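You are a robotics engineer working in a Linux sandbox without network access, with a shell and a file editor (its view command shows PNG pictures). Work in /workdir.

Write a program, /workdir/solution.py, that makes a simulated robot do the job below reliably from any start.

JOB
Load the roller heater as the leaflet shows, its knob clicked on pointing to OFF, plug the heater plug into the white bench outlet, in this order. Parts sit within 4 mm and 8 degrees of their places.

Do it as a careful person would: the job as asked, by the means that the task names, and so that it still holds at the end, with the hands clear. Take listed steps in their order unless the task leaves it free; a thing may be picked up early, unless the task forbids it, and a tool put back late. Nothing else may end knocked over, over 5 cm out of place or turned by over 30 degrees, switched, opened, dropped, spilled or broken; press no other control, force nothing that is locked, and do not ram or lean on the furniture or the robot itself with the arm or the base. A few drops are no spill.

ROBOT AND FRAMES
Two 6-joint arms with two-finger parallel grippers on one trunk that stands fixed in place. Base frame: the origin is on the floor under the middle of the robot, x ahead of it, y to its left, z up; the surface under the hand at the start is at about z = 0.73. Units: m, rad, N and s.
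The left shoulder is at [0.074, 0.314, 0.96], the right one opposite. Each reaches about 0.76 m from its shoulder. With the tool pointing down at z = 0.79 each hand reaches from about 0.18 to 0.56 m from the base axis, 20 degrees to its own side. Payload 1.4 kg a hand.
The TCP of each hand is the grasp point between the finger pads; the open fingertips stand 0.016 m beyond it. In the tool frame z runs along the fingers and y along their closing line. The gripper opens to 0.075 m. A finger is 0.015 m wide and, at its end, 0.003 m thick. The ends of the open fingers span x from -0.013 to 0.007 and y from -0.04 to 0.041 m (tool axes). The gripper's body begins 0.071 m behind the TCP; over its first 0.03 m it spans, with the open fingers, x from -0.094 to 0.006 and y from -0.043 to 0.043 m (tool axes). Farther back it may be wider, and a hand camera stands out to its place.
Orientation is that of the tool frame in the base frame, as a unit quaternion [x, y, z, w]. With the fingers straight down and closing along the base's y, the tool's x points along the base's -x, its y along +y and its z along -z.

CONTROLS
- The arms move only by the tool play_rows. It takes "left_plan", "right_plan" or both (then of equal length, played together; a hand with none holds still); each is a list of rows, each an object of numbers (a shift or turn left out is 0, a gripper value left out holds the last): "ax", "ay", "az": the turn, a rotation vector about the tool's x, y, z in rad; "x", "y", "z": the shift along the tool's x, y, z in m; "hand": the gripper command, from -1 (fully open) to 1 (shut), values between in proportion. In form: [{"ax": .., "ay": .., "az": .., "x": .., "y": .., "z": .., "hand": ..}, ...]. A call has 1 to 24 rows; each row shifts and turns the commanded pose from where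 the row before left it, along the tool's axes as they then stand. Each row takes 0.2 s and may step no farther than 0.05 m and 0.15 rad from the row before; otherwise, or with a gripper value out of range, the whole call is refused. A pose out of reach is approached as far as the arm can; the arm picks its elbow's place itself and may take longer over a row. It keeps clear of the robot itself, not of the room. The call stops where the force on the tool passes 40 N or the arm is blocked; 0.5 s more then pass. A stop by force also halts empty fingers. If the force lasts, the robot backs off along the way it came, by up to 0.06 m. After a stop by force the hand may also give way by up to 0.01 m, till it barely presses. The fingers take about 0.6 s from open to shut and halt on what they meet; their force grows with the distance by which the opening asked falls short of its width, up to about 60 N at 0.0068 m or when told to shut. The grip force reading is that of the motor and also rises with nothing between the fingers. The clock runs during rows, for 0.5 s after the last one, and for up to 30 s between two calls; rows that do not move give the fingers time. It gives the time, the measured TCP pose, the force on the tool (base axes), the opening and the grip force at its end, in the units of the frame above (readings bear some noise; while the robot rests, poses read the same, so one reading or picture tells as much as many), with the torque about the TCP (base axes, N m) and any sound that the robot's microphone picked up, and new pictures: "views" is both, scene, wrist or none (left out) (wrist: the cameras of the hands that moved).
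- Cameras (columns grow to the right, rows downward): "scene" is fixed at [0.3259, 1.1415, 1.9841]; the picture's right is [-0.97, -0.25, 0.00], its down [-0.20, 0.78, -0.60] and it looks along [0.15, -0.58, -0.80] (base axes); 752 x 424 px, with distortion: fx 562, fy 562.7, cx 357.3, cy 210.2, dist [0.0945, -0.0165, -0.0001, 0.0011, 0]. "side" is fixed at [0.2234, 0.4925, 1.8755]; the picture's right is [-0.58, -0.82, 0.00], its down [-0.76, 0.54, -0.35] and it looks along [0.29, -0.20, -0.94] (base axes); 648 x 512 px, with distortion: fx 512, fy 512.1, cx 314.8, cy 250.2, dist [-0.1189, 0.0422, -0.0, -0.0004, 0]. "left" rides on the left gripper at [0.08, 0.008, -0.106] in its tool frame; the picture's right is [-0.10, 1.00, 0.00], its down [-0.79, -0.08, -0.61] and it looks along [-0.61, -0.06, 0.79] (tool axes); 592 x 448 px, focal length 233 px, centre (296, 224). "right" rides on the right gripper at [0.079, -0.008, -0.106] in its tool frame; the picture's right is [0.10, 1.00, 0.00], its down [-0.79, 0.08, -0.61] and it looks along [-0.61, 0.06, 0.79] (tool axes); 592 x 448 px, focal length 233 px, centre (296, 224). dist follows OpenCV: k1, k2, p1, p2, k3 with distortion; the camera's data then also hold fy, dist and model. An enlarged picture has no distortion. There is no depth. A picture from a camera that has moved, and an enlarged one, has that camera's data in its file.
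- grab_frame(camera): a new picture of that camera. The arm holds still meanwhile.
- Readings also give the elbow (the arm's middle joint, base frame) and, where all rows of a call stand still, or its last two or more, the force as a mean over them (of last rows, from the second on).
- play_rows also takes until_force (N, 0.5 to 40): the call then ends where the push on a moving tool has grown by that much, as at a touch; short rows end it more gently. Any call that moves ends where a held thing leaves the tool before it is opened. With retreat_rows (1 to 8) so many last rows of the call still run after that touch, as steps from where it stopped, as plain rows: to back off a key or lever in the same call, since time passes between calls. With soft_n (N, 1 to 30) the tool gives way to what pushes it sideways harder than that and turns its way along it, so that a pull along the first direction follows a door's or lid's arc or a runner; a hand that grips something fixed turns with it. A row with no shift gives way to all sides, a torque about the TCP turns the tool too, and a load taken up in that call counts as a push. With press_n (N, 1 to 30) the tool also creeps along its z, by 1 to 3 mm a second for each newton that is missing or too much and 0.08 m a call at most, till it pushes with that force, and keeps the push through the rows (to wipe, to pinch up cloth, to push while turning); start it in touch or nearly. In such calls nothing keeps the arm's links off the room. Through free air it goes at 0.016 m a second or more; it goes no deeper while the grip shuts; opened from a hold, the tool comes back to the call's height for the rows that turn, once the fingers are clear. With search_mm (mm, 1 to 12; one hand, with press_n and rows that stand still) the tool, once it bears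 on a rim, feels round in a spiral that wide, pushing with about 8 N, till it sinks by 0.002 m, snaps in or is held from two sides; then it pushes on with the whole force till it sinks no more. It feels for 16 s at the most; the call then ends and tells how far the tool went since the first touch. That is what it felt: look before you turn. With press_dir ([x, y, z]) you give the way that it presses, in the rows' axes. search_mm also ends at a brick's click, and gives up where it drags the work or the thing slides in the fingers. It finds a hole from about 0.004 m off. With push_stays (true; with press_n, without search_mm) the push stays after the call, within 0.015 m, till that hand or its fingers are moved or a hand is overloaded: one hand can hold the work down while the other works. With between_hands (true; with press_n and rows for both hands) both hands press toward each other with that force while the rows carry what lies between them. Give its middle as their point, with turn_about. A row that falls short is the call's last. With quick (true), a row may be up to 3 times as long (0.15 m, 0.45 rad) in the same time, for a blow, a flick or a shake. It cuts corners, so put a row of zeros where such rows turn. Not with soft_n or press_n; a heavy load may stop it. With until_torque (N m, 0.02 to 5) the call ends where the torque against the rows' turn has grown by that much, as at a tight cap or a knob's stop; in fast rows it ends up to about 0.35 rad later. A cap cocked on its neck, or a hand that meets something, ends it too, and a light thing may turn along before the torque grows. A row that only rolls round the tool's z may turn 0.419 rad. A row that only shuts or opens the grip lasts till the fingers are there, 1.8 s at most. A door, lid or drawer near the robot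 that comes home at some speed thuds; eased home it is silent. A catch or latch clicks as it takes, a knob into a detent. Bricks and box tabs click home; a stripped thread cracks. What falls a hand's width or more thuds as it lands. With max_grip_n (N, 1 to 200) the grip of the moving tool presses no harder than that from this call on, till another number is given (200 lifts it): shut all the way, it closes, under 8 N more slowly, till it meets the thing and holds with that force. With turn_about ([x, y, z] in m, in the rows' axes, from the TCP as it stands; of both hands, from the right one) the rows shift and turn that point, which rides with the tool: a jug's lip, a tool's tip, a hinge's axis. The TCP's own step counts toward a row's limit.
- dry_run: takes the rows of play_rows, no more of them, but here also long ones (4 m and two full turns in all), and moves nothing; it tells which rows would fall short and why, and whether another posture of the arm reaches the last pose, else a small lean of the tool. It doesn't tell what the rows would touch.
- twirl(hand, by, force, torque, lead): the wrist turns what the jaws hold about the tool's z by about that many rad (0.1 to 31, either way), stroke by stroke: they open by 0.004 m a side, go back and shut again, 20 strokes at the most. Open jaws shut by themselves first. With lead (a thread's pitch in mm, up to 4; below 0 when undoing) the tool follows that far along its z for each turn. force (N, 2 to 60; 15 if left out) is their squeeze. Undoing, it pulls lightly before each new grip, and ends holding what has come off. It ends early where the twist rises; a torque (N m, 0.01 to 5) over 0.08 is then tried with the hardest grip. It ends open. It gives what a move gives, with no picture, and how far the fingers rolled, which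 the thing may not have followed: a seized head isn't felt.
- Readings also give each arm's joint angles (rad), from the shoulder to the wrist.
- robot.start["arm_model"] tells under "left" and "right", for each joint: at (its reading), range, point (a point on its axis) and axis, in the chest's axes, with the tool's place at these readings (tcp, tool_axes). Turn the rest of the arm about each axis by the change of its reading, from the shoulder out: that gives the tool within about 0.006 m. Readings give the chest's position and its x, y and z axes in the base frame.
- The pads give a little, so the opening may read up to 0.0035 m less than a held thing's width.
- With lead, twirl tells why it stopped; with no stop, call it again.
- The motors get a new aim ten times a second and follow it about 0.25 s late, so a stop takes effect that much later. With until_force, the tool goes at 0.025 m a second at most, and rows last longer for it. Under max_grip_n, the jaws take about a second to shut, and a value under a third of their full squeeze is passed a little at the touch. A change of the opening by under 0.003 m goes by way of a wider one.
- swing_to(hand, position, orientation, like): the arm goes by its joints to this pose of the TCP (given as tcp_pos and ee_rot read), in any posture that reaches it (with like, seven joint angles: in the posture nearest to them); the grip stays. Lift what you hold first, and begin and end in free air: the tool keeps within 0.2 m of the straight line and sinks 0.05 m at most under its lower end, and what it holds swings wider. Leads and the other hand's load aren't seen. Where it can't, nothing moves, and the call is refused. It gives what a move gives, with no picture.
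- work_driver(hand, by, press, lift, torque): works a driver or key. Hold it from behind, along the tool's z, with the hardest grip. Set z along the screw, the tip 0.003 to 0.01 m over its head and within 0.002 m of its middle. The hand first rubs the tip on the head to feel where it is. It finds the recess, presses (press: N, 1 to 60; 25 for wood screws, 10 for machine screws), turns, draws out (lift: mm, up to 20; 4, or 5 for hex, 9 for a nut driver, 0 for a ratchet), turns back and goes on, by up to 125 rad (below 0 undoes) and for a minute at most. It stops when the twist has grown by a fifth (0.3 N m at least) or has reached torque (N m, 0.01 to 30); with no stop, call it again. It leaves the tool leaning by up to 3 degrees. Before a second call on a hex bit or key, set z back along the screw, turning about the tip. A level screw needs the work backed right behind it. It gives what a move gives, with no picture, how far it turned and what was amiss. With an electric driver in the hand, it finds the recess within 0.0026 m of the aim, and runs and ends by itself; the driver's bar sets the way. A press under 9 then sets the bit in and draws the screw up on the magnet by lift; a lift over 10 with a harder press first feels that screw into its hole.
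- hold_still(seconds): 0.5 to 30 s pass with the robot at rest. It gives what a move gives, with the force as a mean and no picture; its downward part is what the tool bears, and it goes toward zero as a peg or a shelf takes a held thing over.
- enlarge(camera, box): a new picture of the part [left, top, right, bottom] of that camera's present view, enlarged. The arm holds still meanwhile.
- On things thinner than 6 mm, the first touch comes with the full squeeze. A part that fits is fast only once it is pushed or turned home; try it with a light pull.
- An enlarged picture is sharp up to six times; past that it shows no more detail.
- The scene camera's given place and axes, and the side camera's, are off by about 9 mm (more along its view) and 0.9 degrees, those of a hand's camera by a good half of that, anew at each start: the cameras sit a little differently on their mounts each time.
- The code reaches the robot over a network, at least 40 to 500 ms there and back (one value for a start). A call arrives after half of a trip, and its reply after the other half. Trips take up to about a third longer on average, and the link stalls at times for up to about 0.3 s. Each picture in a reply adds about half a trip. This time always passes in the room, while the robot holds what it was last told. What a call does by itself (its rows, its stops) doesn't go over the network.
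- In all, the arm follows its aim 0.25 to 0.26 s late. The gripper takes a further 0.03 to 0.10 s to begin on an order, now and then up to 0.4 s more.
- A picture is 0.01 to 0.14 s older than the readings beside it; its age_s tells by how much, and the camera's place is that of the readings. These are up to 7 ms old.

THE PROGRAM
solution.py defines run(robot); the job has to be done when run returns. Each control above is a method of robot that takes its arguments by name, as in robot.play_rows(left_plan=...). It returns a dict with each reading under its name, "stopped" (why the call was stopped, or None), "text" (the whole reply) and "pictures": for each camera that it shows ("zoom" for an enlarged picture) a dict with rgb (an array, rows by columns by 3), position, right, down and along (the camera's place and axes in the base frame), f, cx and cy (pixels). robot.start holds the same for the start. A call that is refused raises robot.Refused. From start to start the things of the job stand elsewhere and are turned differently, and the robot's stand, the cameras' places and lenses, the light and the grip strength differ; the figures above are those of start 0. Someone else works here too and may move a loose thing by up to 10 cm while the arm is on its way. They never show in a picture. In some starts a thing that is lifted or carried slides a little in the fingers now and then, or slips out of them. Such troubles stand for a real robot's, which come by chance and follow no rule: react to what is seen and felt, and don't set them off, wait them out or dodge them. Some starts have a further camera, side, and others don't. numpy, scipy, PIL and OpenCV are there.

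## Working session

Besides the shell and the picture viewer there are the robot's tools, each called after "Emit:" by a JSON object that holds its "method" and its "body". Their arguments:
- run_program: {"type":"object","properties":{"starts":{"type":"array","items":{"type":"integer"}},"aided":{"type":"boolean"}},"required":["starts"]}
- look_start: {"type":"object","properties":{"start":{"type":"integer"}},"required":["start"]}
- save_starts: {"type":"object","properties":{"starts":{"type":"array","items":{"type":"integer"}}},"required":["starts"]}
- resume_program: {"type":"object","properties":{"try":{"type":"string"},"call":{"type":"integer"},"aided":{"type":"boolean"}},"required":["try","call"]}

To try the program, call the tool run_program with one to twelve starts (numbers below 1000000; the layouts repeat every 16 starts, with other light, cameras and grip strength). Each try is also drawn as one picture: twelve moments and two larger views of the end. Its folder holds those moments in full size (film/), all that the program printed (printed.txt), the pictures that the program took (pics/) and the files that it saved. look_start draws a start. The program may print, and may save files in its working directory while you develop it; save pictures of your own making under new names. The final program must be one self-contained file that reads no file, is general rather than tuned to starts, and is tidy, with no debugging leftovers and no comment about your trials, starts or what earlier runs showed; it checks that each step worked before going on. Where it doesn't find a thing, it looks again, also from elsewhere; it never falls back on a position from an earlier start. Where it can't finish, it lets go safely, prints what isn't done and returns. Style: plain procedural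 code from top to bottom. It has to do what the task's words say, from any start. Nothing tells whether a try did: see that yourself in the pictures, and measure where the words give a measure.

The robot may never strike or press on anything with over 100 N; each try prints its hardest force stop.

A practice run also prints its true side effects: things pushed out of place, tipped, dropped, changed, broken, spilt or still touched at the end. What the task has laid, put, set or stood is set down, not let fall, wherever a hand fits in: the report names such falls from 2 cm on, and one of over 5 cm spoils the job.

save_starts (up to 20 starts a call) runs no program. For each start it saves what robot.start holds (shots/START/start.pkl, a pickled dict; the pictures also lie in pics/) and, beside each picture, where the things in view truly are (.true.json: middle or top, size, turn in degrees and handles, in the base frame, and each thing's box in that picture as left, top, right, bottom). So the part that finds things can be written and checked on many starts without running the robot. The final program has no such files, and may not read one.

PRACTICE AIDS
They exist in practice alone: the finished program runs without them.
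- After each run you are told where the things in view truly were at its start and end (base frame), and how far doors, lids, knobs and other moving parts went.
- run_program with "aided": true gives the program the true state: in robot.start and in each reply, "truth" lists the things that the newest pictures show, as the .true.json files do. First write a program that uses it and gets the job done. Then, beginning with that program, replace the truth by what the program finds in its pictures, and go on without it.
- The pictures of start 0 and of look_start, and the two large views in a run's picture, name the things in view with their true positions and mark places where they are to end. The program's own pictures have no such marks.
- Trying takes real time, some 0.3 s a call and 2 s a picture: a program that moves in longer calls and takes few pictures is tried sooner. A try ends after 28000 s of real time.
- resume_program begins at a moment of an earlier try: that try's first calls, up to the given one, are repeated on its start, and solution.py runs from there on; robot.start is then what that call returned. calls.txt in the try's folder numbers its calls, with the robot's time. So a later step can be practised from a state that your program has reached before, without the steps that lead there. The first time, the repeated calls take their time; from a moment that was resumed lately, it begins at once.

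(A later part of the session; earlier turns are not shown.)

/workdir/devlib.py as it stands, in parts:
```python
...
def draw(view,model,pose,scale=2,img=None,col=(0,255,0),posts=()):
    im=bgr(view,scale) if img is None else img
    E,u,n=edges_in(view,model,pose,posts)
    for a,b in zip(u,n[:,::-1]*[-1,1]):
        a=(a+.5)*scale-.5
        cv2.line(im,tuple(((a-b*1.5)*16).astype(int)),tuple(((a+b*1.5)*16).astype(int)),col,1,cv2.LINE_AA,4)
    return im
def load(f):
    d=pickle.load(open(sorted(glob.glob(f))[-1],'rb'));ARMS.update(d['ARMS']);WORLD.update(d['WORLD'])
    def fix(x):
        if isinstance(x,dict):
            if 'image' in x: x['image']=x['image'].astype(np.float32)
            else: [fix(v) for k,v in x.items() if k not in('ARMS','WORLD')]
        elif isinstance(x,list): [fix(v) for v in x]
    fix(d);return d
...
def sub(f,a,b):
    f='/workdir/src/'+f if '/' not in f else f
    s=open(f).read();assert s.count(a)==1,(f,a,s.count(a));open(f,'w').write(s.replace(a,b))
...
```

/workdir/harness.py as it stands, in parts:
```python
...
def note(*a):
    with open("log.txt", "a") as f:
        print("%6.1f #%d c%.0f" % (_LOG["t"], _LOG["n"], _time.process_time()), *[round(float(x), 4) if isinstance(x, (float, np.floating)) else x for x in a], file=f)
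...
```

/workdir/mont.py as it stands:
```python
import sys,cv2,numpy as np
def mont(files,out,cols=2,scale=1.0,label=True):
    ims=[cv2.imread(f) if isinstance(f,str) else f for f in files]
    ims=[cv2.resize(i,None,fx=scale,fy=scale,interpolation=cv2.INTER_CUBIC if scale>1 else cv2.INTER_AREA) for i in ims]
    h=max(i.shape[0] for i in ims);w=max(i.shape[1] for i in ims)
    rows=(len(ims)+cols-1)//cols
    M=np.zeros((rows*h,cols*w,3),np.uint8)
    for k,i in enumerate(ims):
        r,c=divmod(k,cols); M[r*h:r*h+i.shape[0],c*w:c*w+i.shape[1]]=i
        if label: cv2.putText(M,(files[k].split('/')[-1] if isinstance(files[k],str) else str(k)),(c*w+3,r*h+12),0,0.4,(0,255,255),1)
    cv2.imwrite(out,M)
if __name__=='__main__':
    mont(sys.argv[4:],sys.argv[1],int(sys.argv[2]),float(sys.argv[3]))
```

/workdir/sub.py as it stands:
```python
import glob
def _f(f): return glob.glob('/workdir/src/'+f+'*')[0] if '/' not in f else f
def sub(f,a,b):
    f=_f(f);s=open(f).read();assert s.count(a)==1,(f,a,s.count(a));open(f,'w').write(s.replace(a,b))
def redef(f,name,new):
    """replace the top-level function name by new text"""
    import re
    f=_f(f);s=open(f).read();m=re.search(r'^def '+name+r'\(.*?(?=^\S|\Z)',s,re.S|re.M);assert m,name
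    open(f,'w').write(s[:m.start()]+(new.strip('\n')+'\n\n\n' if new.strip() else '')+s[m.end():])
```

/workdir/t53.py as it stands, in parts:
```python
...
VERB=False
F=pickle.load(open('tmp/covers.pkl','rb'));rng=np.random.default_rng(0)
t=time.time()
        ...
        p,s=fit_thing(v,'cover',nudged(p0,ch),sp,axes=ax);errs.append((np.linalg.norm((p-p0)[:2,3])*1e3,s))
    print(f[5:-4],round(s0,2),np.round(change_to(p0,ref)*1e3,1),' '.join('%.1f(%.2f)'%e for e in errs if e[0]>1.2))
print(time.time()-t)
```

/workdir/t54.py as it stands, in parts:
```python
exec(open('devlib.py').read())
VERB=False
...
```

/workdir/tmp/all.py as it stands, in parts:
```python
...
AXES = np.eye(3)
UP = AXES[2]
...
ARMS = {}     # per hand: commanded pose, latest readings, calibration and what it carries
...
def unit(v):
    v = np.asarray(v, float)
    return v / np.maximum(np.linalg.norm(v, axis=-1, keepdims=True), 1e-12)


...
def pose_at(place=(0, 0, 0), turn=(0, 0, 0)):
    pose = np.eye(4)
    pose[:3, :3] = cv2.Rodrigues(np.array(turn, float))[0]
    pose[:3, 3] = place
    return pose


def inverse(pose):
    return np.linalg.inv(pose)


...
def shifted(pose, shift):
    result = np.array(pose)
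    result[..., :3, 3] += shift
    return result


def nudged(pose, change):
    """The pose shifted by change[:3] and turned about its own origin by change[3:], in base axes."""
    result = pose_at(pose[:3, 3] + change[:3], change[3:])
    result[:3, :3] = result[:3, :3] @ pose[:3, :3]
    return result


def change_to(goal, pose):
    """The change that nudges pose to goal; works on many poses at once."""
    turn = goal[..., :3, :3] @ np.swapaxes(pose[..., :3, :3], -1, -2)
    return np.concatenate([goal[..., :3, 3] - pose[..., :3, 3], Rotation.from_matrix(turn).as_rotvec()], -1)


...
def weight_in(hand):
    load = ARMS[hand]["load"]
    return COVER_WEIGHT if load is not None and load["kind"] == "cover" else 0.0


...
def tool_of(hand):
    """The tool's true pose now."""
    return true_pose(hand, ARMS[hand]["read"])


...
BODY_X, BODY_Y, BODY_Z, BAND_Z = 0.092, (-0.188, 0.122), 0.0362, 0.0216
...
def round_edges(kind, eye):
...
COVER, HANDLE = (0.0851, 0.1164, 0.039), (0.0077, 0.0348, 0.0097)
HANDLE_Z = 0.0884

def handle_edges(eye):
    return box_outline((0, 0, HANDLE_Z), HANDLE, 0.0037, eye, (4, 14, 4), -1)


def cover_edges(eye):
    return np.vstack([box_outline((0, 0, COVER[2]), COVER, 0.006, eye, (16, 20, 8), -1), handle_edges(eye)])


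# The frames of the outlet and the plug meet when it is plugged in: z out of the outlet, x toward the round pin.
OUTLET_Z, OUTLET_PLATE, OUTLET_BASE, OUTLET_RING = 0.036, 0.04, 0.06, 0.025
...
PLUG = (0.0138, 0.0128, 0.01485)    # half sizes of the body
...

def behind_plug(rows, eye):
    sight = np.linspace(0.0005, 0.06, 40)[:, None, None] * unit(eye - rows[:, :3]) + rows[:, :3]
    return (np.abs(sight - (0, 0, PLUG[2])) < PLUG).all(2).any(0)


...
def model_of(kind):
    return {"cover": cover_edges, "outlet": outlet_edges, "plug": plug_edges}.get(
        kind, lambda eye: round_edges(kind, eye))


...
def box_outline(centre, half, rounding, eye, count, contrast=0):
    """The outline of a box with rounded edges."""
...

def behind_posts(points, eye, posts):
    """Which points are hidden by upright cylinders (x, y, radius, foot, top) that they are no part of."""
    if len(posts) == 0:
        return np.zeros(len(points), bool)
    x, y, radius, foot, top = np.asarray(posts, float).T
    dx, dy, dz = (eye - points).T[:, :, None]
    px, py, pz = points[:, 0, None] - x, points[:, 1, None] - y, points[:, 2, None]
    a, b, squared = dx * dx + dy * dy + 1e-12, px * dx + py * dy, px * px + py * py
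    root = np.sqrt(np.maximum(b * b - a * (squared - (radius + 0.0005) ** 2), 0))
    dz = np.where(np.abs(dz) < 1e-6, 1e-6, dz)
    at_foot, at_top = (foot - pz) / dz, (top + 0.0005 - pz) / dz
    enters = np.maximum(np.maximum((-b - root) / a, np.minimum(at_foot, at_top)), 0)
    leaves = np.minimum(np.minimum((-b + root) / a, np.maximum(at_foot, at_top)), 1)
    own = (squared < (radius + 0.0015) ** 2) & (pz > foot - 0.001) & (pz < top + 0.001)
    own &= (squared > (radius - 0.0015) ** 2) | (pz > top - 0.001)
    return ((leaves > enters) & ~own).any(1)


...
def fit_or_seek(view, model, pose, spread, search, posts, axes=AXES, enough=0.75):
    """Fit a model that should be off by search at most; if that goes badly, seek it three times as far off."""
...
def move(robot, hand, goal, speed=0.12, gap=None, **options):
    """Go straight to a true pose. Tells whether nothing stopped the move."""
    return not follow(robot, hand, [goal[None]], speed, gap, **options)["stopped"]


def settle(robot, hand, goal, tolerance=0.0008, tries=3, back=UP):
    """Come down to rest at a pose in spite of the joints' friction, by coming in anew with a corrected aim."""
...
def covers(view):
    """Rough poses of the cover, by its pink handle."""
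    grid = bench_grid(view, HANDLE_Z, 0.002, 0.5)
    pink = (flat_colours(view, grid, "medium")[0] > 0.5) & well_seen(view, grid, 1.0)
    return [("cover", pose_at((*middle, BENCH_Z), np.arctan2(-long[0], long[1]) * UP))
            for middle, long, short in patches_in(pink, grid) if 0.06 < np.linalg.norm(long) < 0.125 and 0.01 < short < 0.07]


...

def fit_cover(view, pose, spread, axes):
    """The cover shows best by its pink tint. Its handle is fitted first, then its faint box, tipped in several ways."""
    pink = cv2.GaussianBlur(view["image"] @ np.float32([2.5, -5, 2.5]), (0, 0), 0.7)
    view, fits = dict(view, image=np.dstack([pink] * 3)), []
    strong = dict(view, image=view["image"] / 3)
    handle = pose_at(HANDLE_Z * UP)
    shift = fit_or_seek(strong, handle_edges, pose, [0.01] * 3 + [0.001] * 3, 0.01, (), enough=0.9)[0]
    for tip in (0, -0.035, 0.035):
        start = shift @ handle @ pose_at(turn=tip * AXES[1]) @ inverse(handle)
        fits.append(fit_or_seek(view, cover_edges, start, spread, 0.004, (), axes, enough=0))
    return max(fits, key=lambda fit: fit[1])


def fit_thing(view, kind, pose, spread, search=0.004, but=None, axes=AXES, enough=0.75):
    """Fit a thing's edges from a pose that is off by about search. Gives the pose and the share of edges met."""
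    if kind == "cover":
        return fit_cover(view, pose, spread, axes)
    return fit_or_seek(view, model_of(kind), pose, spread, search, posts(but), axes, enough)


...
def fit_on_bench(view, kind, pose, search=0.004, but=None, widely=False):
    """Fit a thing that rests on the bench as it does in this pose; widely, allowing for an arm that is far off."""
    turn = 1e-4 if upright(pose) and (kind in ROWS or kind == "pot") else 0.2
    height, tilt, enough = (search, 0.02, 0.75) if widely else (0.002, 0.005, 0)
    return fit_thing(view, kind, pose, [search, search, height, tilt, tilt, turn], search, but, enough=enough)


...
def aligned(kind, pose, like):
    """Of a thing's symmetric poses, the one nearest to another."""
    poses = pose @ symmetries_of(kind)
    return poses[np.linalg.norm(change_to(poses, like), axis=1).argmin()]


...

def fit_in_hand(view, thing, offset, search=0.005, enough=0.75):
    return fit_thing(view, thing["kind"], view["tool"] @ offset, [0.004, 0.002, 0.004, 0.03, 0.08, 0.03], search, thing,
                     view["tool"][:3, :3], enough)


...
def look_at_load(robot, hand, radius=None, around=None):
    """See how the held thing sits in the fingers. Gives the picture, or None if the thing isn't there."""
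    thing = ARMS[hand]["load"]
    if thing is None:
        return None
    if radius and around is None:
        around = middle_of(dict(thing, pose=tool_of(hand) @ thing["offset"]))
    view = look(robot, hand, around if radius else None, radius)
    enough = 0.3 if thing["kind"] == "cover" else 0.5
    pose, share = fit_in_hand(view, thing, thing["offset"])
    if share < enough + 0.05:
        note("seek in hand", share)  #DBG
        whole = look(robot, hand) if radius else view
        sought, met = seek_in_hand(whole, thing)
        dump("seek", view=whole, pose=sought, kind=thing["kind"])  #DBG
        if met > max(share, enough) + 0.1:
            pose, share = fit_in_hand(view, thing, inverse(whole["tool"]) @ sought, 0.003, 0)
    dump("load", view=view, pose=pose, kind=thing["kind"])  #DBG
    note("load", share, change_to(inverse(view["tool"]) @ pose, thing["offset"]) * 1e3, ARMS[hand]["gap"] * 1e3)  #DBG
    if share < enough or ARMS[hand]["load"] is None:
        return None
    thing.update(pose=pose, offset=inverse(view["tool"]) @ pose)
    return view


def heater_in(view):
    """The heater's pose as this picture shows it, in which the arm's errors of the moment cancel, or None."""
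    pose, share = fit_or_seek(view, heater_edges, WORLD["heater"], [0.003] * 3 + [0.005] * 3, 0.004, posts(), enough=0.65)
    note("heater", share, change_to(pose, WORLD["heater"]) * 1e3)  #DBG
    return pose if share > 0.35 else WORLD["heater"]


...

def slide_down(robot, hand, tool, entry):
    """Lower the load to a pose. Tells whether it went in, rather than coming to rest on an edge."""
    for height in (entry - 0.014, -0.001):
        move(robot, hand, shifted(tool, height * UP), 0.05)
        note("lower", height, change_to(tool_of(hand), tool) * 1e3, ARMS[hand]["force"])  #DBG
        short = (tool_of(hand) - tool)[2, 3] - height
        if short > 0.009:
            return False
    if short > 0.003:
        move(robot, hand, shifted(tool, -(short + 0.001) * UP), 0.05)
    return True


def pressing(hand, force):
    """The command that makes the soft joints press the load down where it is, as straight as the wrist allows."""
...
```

View /workdir/tmp/a.png

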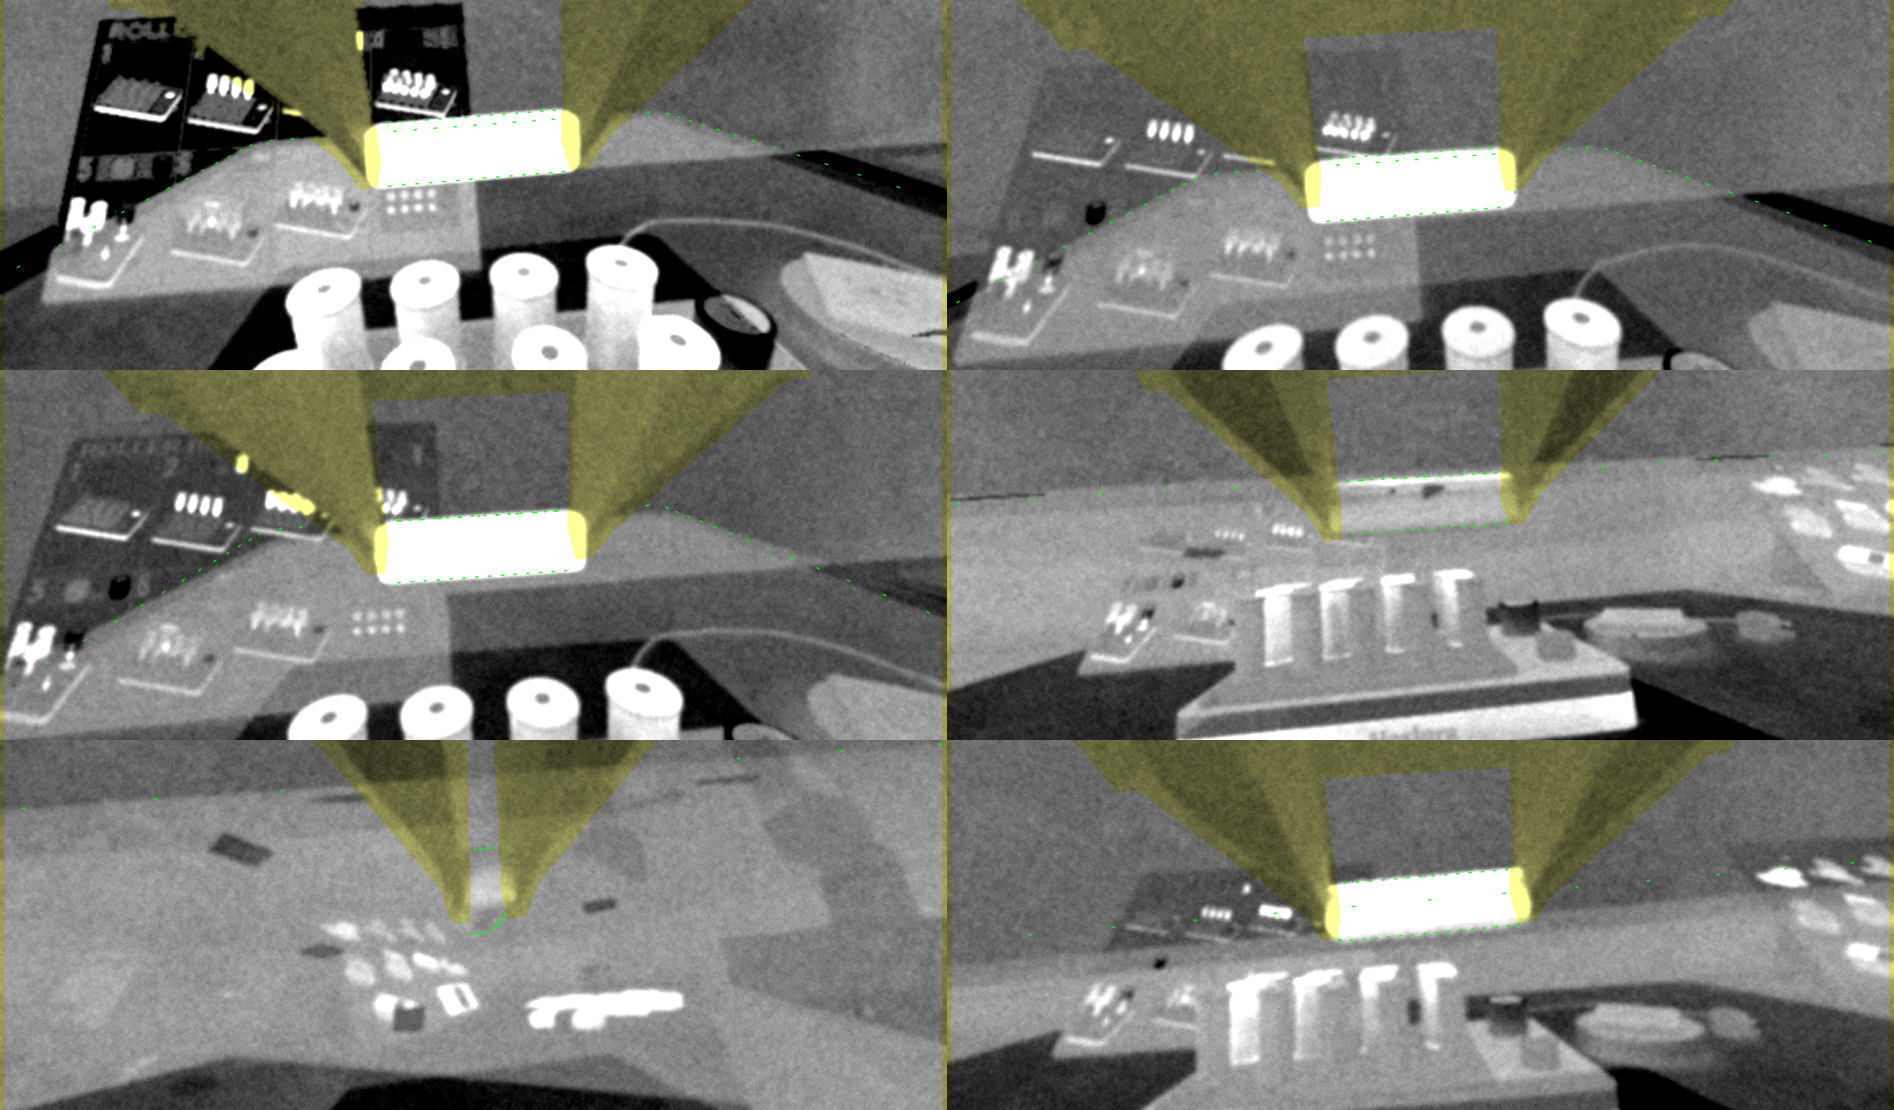

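```bash
cd /workdir; python - <<'E'
from sub import *
redef('25','handle_edges','''def handle_edges(eye):
    """The handle's outline, about its own middle."""
    return box_outline((0, 0, 0), HANDLE, 0.0037, eye, (4, 14, 6), -1)
''')
redef('25','cover_edges','''def cover_edges(eye):
    """The whole cover's outline, about the middle of the handle."""
    box = box_outline((0, 0, COVER[2] - HANDLE_Z), COVER, 0.006, eye, (16, 20, 8), -1)
    return np.vstack([box[~behind_box(box, eye, (0, 0, 0), HANDLE)], handle_edges(eye)])
''')
redef('25','behind_plug','''def behind_plug(rows, eye):
    return behind_box(rows, eye, (0, 0, PLUG[2]), PLUG)
''')
sub('25','''    return {"cover": cover_edges, "outlet": outlet_edges, "plug": plug_edges}.get(
        kind, lambda eye: round_edges(kind, eye))''','''    return {"outlet": outlet_edges, "plug": plug_edges}.get(kind, lambda eye: round_edges(kind, eye))''')
sub('30','''def behind_posts(''','''def behind_box(rows, eye, centre, half):
    sight = np.linspace(0.0005, 0.15, 100)[:, None, None] * unit(eye - rows[:, :3]) + rows[:, :3]
    return (np.abs(sight - centre) < half).all(2).any(0)


def behind_posts(''')
redef('42','fit_cover','''def fit_cover(view, pose, spread, axes):
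    """The clear cover shows best by its pink tint. If it isn't where expected, its handle is sought first."""
    pink = cv2.GaussianBlur(view["image"] @ np.float32([2.5, -5, 2.5]), (0, 0), 0.7)
    unmasked = cv2.dilate((pink > 100).astype(np.uint8), np.ones((7, 7)))
    view = dict(view, image=np.dstack([pink] * 3), mask=view["mask"] * (1 - unmasked))
    handle = pose @ pose_at(HANDLE_Z * UP)
    best, share = fit_or_seek(view, cover_edges, handle, spread, 0.004, (), axes, enough=0)
    if share < 0.9:
        handle = fit_or_seek(dict(view, image=view["image"] / 3), handle_edges, handle, [0.006] * 3 + [0.003, 0.003, 0.03],
                             0.01, (), enough=0.9)[0]
        for tip, turn in ((0, 0), (-0.035, 0), (0.035, 0), (0, -0.04), (0, 0.04)):
            fitted, met = fit_or_seek(view, cover_edges, handle @ pose_at(turn=(0, tip, turn)), spread, 0.004, (), axes, enough=0)
            if met > share + 0.04:
                best, share = fitted, met
    return best @ pose_at(-HANDLE_Z * UP), share
''')
sub('60','''def fit_in_hand(view, thing, offset, search=0.005, enough=0.75):
    return fit_thing(view, thing["kind"], view["tool"] @ offset, [0.004, 0.002, 0.004, 0.03, 0.08, 0.03], search, thing,
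                     view["tool"][:3, :3], enough)''','''def fit_in_hand(view, thing, offset, search=0.005, enough=0.75):
    spread = [0.002, 0.001, 0.002, 0.01, 0.01, 0.01] if thing["kind"] == "cover" else [0.004, 0.002, 0.004, 0.03, 0.08, 0.03]
    return fit_thing(view, thing["kind"], view["tool"] @ offset, spread, search, thing, view["tool"][:3, :3], enough)''')
E
cat > t55.py <<'E'
exec(open('devlib.py').read())
VERB=False
F=pickle.load(open('tmp/covers.pkl','rb'));rng=np.random.default_rng(0)
t=time.time();h=pose_at(HANDLE_Z*UP)
for f in F:
    if sys.argv[1] not in f: continue
    d=load(f);v=d['view'];pose=d['pose'];ax=AXES
    if 'sits' in f: ref=aligned('cover',heater_in(v)@pose_at((0,0,BODY_Z)),pose);fit=lambda p:fit_thing(v,'cover',p,[0.002, 0.002, 0.004, 0.03, 0.03, 0.1])
    elif 'load' in f: th=ARMS['left']['load'];ref=v['tool']@th['offset'];fit=lambda p:fit_in_hand(v,th,inverse(v['tool'])@p)
    else: ref=pose;fit=lambda p:fit_on_bench(v,'cover',p)
    p0,s0=fit(ref)
    errs=[]
    for k in range(5):
        ch=np.r_[rng.normal(0,.003 if 'load' in f else .006,2),rng.normal(0,.002),rng.normal(0,.003 if 'hover' in f else .015,2),rng.normal(0,.02)]
        p,s=fit(nudged(p0@h,ch)@inverse(h));errs.append((np.linalg.norm((p-p0)[:2,3])*1e3,s))
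    print(f[5:-4],round(s0,2),np.round(change_to(p0,ref)*1e3,1),' '.join('%.1f(%.2f)'%e for e in errs if e[0]>1.2))
print(time.time()-t)
E
python t55.py load
```

```text
020_start1/d0504_load 0.71 [ 0.   0.1  2.4 -0.6  1.1 -0.3] 2.4(0.71) 3.9(0.51) 1.4(0.63)
020_start1/d0520_load 0.8 [ 1.1 -0.4  1.3 -1.7  2.4  1.1] 1.8(0.59) 1.6(0.72) 1.4(0.74)
020_start13/d0435_load 0.92 [ 1.  -0.1  1.6  2.1 -4.3  2. ] 1.6(0.63) 1.2(0.76)
020_start6/d0551_load 0.7 [  5.8  -0.5   0.5   1.7 -39.   -8. ] 2.6(0.47) 1.6(0.57) 1.3(0.74)
020_start6/d0566_load 0.88 [ 0.6 -0.3  1.7 -0.   3.3  1. ] 
027_start210/d0430_load 0.79 [ 1.1  0.3  1.8  4.6 -3.2 -0.6] 4.4(0.51) 1.9(0.74) 1.4(0.64)
027_start210/d0448_load 0.91 [ 0.8 -0.3  1.7 -1.1  1.5  1.8] 2.6(0.62) 1.4(0.69)
027_start210/d0453_load 0.78 [ 0.9 -0.2  1.8 -1.8 -3.7  2.9] 3.9(0.46) 1.9(0.56)
027_start210/d0470_load 0.86 [ 0.9 -0.4  1.2 -2.2  1.6 -0.4] 1.4(0.78)
027_start214/d0409_load 0.9 [ 1.6 -0.4  2.  -0.5 -1.8  1.2] 1.5(0.71)
027_start214/d0428_load 0.88 [ 0.8 -0.7  1.7 -5.5  1.7  3. ] 4.1(0.44) 1.4(0.75)
029_start224/d0541_load 0.42 [ 0.9  2.3  1.9  1.5 -2.8  2.9] 4.8(0.42) 6.1(0.32) 7.9(0.41) 3.0(0.64) 5.3(0.57)
029_start224/d0559_load 0.88 [ 1.7 -0.5  0.4 -0.6  0.  -1.4] 1.3(0.81) 1.3(0.77)
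029_start224/d0563_load 0.86 [-0.  -0.3  1.9  1.7  0.6 -0.2] 1.3(0.74) 1.4(0.81) 1.9(0.80)
029_start227/d0402_load 0.93 [ 1.6 -0.2  1.7  0.7 -2.4 -1.5] 1.4(0.70)
029_start228/d0436_load 0.84 [ 0.2 -0.3  2.  -3.1  2.2  0.2] 2.2(0.80) 1.9(0.75) 3.0(0.67) 2.1(0.66)
029_start234/d0442_load 0.23 [ 30.   10.7 -27.5  -1.9  -3.3  -3.1] 11.7(0.27) 1.8(0.16) 4.5(0.24) 9.9(0.38) 16.2(0.26)
029_start234/d0464_load 0.83 [ 1.6 -0.2 -5.1  2.2  3.2  2.1] 
029_start234/d0481_load 0.83 [ 1.4 -0.2  1.6  0.4  0.2  0.6] 
030_start245/d0425_load 0.83 [ 0.7 -0.1 -4.  -0.2  3.5 -7.5] 1.3(0.74) 1.6(0.67)
030_start247/d0480_load 0.86 [  1.   -0.    1.9   1.   -0.7 -38.6] 2.7(0.49) 2.8(0.56)
030_start248/d0410_load 0.87 [  1.1  -0.7  -0.1  -2.6   0.6 -45.5] 2.1(0.64) 1.9(0.75)
030_start248/d0437_load 0.82 [ -2.2   0.1   0.1   3.   36.2 -25.7] 1.3(0.82) 3.8(0.68)
030_start251/d0407_load 0.71 [-0.5 -0.3  2.2  2.   3.1  0.7] 2.6(0.61) 1.3(0.66)
030_start251/d0424_load 0.92 [ 0.2 -0.4  1.6 -2.9  2.5  0.9] 4.1(0.73)
030_start252/d0418_load 0.69 [ 0.3 -1.1 -4.2 -2.1 -2.4 -1. ] 1.3(0.53) 2.3(0.76)
030_start252/d0434_load 0.84 [ 0.9 -0.2  1.2  0.   2.  -1.5] 3.9(0.62) 1.3(0.79)
82.59964847564697
```

```bash
cd /workdir; cat > t54.py <<'E'
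exec(open('devlib.py').read())
VERB=False
ims=[];h=pose_at(HANDLE_Z*UP)
for f in sys.argv[1:]:
    d=load('runs/'+f+'.pkl');v=d['view'];th=ARMS['left']['load'];ref=v['tool']@th['offset']
    p,s=fit_in_hand(v,th,th['offset'])
    pink=v['image']@np.float32([2.5,-5,2.5]);w=dict(v,image=np.dstack([np.clip(110+2.2*(pink-np.median(pink)),0,255)*(pink<120)+np.clip(pink*.6,0,255)*(pink>=120)]*3),mask=v['mask']*0)
    im=draw(w,cover_edges,p@h,3);im=draw(w,cover_edges,ref@h,3,im,(0,0,255))[::-1,::-1][520:1000];ims.append(im)
cv2.imwrite('tmp/a.png',np.vstack(ims))
E
python t54.py 030_start247/d0480_load 030_start248/d0410_load 027_start210/d0430_load
```

```text
(no output)
```

View /workdir/tmp/a.png

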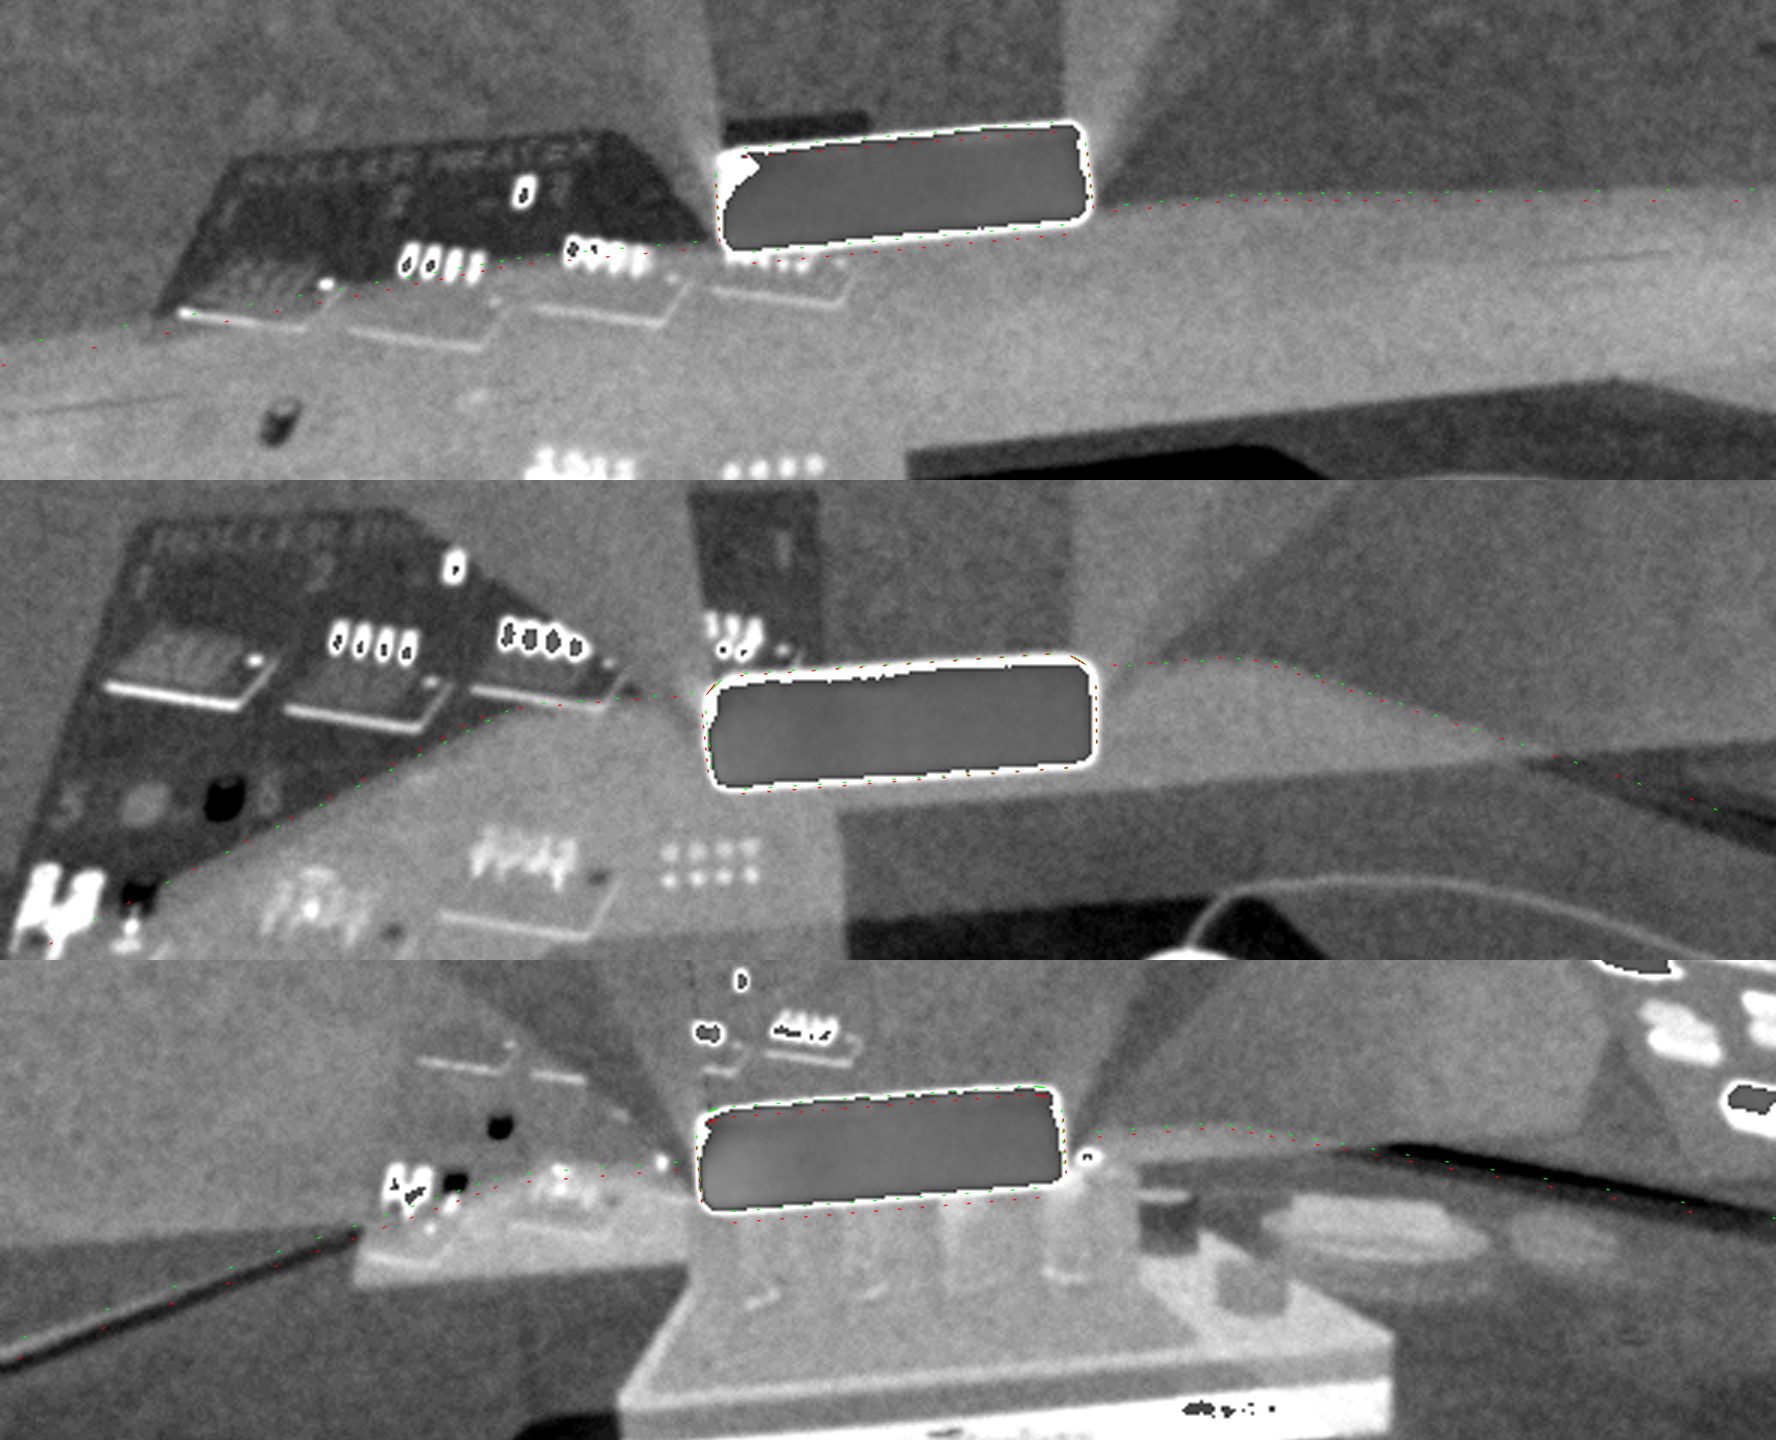

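```bash
cd /workdir; python - <<'E'
from sub import *
redef('42','fit_cover','''def fit_cover(view, pose, spread, axes):
    """The clear cover shows best by its pink tint. If it isn't where expected, its handle is sought first."""
    pink = cv2.GaussianBlur(view["image"] @ np.float32([2.5, -5, 2.5]), (0, 0), 0.7)
    on_handle = cv2.dilate((pink > 100).astype(np.uint8), np.ones((7, 7)))
    view = dict(view, image=np.dstack([pink] * 3), mask=view["mask"] * (1 - on_handle))
    handle, loose = pose @ pose_at(HANDLE_Z * UP), 0.25 * spread[5]
    best, share = fit_or_seek(view, cover_edges, handle, spread, 0.004, (), axes, enough=0)
    if share < 0.9:
        handle = fit_or_seek(dict(view, image=view["image"] / 3), handle_edges, handle, [0.006] * 3 + [0.003, 0.003, loose],
                             0.01, (), enough=0.9)[0]
        for tip, turn in ((0, 0), (0, -loose), (0, loose), (-0.035, 0), (0.035, 0)):
            fitted, met = fit_or_seek(view, cover_edges, handle @ pose_at(turn=(0, tip, turn)), spread, 0.004, (), axes, enough=0)
            if met > max(share + 0.02 + 1.5 * abs(tip), 0.55):
                best, share = fitted, met
    return best @ pose_at(-HANDLE_Z * UP), share
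''')
sub('60','''    enough = 0.3 if thing["kind"] == "cover" else 0.5
    pose, share = fit_in_hand(view, thing, thing["offset"])
    if share < enough + 0.05:
''','''    pose, share = fit_in_hand(view, thing, thing["offset"])
    if share < 0.55 and thing["kind"] == "cover":
        note("cover unseen", share)  #DBG
        pose, share = view["tool"] @ thing["offset"], 0.55    # seen through itself; the fingers' gap tells that it is there
    elif share < 0.55:
''')
sub('60','if met > max(share, enough) + 0.1:','if met > max(share, 0.5) + 0.1:')
sub('60','if share < enough or ARMS[hand]["load"] is None:','if share < 0.5 or ARMS[hand]["load"] is None:')
redef('60','slide_down','''def slide_down(robot, hand, tool, entry):
    """Lower the load to a pose. Tells whether it went in, rather than coming to rest on an edge."""
    for height in (entry - 0.014, -0.001):
        if height < 0 and weight_in(hand):    # the cover has room round the rollers, but little round the plate
            settle(robot, hand, shifted(tool, 0.009 * UP), 0.0007, 4)
        move(robot, hand, shifted(tool, height * UP), 0.05)
        note("lower", height, change_to(tool_of(hand), tool) * 1e3, ARMS[hand]["force"])  #DBG
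        short = (tool_of(hand) - tool)[2, 3] - height
        if short > 0.009:
            return False
    if short > 0.003:
        move(robot, hand, shifted(tool, -(short + 0.001) * UP), 0.05)
    return True
''')
E
python t55.py pkl
```

```text
020_start1/d0496_hover 0.91 [-0.4  0.   2.1  0.7 -0.3  3.3] 
020_start1/d0504_load 0.79 [-0.1  0.   2.4 -1.5  2.3  2.2] 1.4(0.60) 2.2(0.70) 1.3(0.73) 1.2(0.68)
020_start1/d0513_hover 0.8 [ 0.8 -0.3  1.2  0.3  0.2 -1. ] 
020_start1/d0520_load 0.8 [ 1.1 -0.4  1.3 -1.7  2.4  1.1] 1.2(0.58) 1.3(0.76)
020_start1/d0531_sits 0.93 [-1.1 -0.2 -0.1  0.3  1.4  1.9] 17.0(0.29)
020_start13/d0427_hover 0.97 [ 0.7 -0.3  1.6  1.9 -3.4  1.1] 
020_start13/d0435_load 0.92 [ 1.  -0.1  1.6  2.1 -4.3  2. ] 2.9(0.75) 1.4(0.56) 1.6(0.86)
020_start13/d0445_sits 0.93 [-0.6  0.1  0.2  1.   2.7 -2.5] 2.3(0.69)
020_start6/d0541_hover 0.88 [  0.3   0.2   0.7   1.6   3.3 -61.7] 
020_start6/d0551_load 0.67 [ 2.6  0.3  0.7 10.4 -5.8  1.3] 1.9(0.63) 1.5(0.64) 1.9(0.73) 2.5(0.55) 1.6(0.66)
020_start6/d0560_hover 0.81 [ 0.9 -0.2  1.5  0.9 -0.5 -0.6] 
020_start6/d0566_load 0.88 [ 0.6 -0.3  1.7 -0.   3.3  1. ] 2.0(0.68) 6.7(0.27)
020_start6/d0575_sits 0.92 [-0.7 -0.5 -0.1  0.5  1.5 -0.1] 
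027_start210/d0421_hover 0.87 [ 0.7 -0.1  1.7  2.3 -1.6  0.5] 
027_start210/d0430_load 0.79 [ 1.1  0.3  1.8  4.6 -3.2 -0.6] 2.7(0.64) 1.3(0.63) 1.7(0.65)
027_start210/d0439_hover 0.81 [ 0.8 -0.1  1.4  1.1 -0.1  1.6] 
027_start210/d0448_load 0.91 [ 0.8 -0.3  1.7 -1.1  1.5  1.8] 4.0(0.30)
027_start210/d0453_load 0.78 [ 0.9 -0.2  1.8 -1.8 -3.7  2.9] 1.4(0.62) 1.3(0.60)
027_start210/d0462_hover 0.89 [ 0.6 -0.1  1.5  0.8 -0.2  0.8] 
027_start210/d0470_load 0.86 [ 0.9 -0.4  1.2 -2.2  1.6 -0.4] 1.2(0.67) 1.3(0.77) 2.5(0.60)
027_start210/d0480_sits 0.94 [-0.9  0.1  0.1 -0.   3.2  0.5] 2.3(0.68)
027_start214/d0396_hover 0.92 [ 0.3 -0.2  1.8  1.4 -1.   0.5] 
027_start214/d0409_load 0.9 [ 1.6 -0.4  2.  -0.5 -1.8  1.2] 1.7(0.71)
027_start214/d0419_hover 0.81 [ 0.7 -0.3  1.5  0.6 -1.5 -1.4] 
027_start214/d0428_load 0.91 [ 0.9 -0.7  1.7 -5.3  1.6  4.8] 1.3(0.62)
027_start214/d0438_sits 0.92 [-0.   0.2 -0.   0.4  3.5 -0.9] 
029_start224/d0519_hover 0.63 [  8.8   0.8   0.    2.2  -0.6 -49.1] 
029_start224/d0528_hover 0.86 [-0.4  0.1  2.2 -1.1 -0.3 -0.6] 
029_start224/d0541_load 0.27 [-0.2  0.3  1.7  2.  -0.5  0.4] 2.4(0.33) 2.5(0.26) 2.6(0.36) 3.6(0.21) 1.9(0.37)
029_start224/d0551_hover 0.86 [ 0.7 -0.2  1.5  0.7 -0.3  0.2] 
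029_start224/d0559_load 0.9 [ 1.9 -0.6  0.3 -0.3  0.6 -1.2] 3.8(0.71) 1.4(0.66) 1.3(0.83)
029_start224/d0563_load 0.86 [-0.  -0.3  1.9  1.7  0.6 -0.2] 3.1(0.49) 1.6(0.77) 2.5(0.71)
029_start224/d0574_sits 0.93 [-0.7 -0.2 -0.5 -4.5  4.8 -1. ] 5.1(0.56)
029_start227/d0394_hover 0.88 [ 0.3  0.8  1.7 -0.6 -2.2 -3.3] 
029_start227/d0402_load 0.93 [ 1.6 -0.2  1.7  0.7 -2.4 -1.5] 
029_start227/d0413_sits 0.88 [ 0.6 -0.9 -0.3 -1.1 11.2 -6.2] 14.0(0.28)
029_start228/d0429_hover 0.9 [-0.   0.2  2.   0.7 -0.7  5.5] 
029_start228/d0436_load 0.84 [ 0.2 -0.3  2.  -3.1  2.2  0.2] 
029_start228/d0445_sits 0.86 [-0.4 -0.8 -0.2  0.6 -0.9  5. ] 
029_start231/d0453_hover 0.82 [ 0.1 -0.2  2.   0.5 -0.7 -1.5] 
029_start234/d0434_hover 0.78 [-1.   0.7  1.6 -2.4 -1.1 40. ] 
029_start234/d0442_load 0.17 [-0.2  0.3  0.4  0.8  1.  -0.4] 2.8(0.05) 3.8(0.06) 4.0(0.05) 3.2(0.08) 4.2(0.05)
029_start234/d0453_hover 0.88 [0.6 0.1 1.4 1.  1.5 2.6] 
029_start234/d0464_load 0.83 [ 1.6 -0.2 -5.2  2.1  3.8  1.4] 
029_start234/d0473_hover 0.82 [ 0.8 -0.3  1.3  0.8  0.8 -0.7] 
029_start234/d0481_load 0.83 [ 1.4 -0.2  1.6  0.4  0.2  0.6] 2.4(0.77) 1.6(0.77) 1.9(0.73)
029_start234/d0492_sits 0.9 [ 0.5  0.9 -0.4 -1.8 -0.4 -1.6] 
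030_start245/d0416_hover 0.88 [ 0.5  0.4  1.6  1.1 -0.5 -0.4] 
030_start245/d0425_load 0.83 [ 0.7 -0.1 -3.9 -0.3  3.  -3.2] 
030_start245/d0436_sits 0.88 [  8.9  -0.3   3.1   4.6  36.9 -14.3] 
030_start245/d0439_sits 0.77 [  9.6  -0.9   2.7   0.8  26.  -25.9] 
030_start245/d0442_sits 0.75 [  9.7  -1.3   1.7  -0.4  30.6 -14. ] 
030_start245/d0445_hover 0.79 [  3.1  -2.7  -3.6   1.5  37.8 -10.7] 13.7(0.32)
030_start247/d0461_hover 0.94 [-0.1 -0.1  1.9  1.4  0.5  0.9] 
030_start247/d0470_hover 0.93 [ 0.1 -0.1  1.9  0.6 -1.5  0.5] 
030_start247/d0480_load 0.81 [ 0.8 -0.1  1.9  0.9 -1.7  0.2] 5.5(0.30)
030_start247/d0489_sits 0.84 [-0.6 -1.5 -0.   3.3  2.4  3.5] 
030_start248/d0401_hover 0.84 [  0.4   0.1   0.5   1.4   3.3 -39. ] 
030_start248/d0410_load 0.75 [ 0.7 -0.5 -0.  -1.1 -0.4 -1.9] 2.5(0.32) 1.8(0.75)
030_start248/d0421_sits 0.89 [ 3.9 -0.2  2.4  5.4 42.8 -8.5] 
030_start248/d0424_sits 0.85 [  5.1  -0.1   2.    3.3  28.4 -17.6] 3.2(0.77)
030_start248/d0427_sits 0.86 [  4.6  -0.6   1.7   1.2  34.2 -10.2] 
030_start248/d0430_hover 0.88 [ -2.3  -0.2   0.7  -1.   34.7 -40. ] 
030_start248/d0437_load 0.65 [ 0.9 -0.1  0.   2.  -0.9 -4.1] 2.3(0.60) 2.9(0.87) 2.2(0.80)
030_start248/d0448_sits 0.91 [-0.5 -0.2 -0.2 -1.   0.4 -3.1] 
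030_start251/d0400_hover 0.94 [-0.1  0.2  1.6  0.9  0.  -2.7] 
030_start251/d0407_load 0.71 [-0.5 -0.3  2.2  2.   3.1  0.7] 2.2(0.55) 6.1(0.16) 2.4(0.31)
030_start251/d0415_hover 0.86 [ 0.5 -0.2  1.5  0.5 -1.   0.5] 
030_start251/d0424_load 0.92 [ 0.2 -0.4  1.6 -2.9  2.5  0.9] 1.6(0.69)
030_start251/d0432_sits 0.94 [-0.4  0.3 -0.3 -0.4  3.2 -0.9] 
030_start252/d0410_hover 0.93 [-0.   0.3  1.6 -0.3 -0.5 -1.8] 
030_start252/d0418_load 0.72 [ 0.3 -0.9 -4.3 -0.2 -1.4  3.8] 2.5(0.56) 1.3(0.70)
030_start252/d0426_hover 0.83 [ 0.7  0.1  1.5 -0.5 -0.6 -1.7] 
030_start252/d0434_load 0.84 [ 0.9 -0.2  1.2  0.   2.  -1.5] 
030_start252/d0444_sits 0.92 [-0.4  0.7 -0.4 -1.   4.9 -2.3] 
153.15321445465088
```

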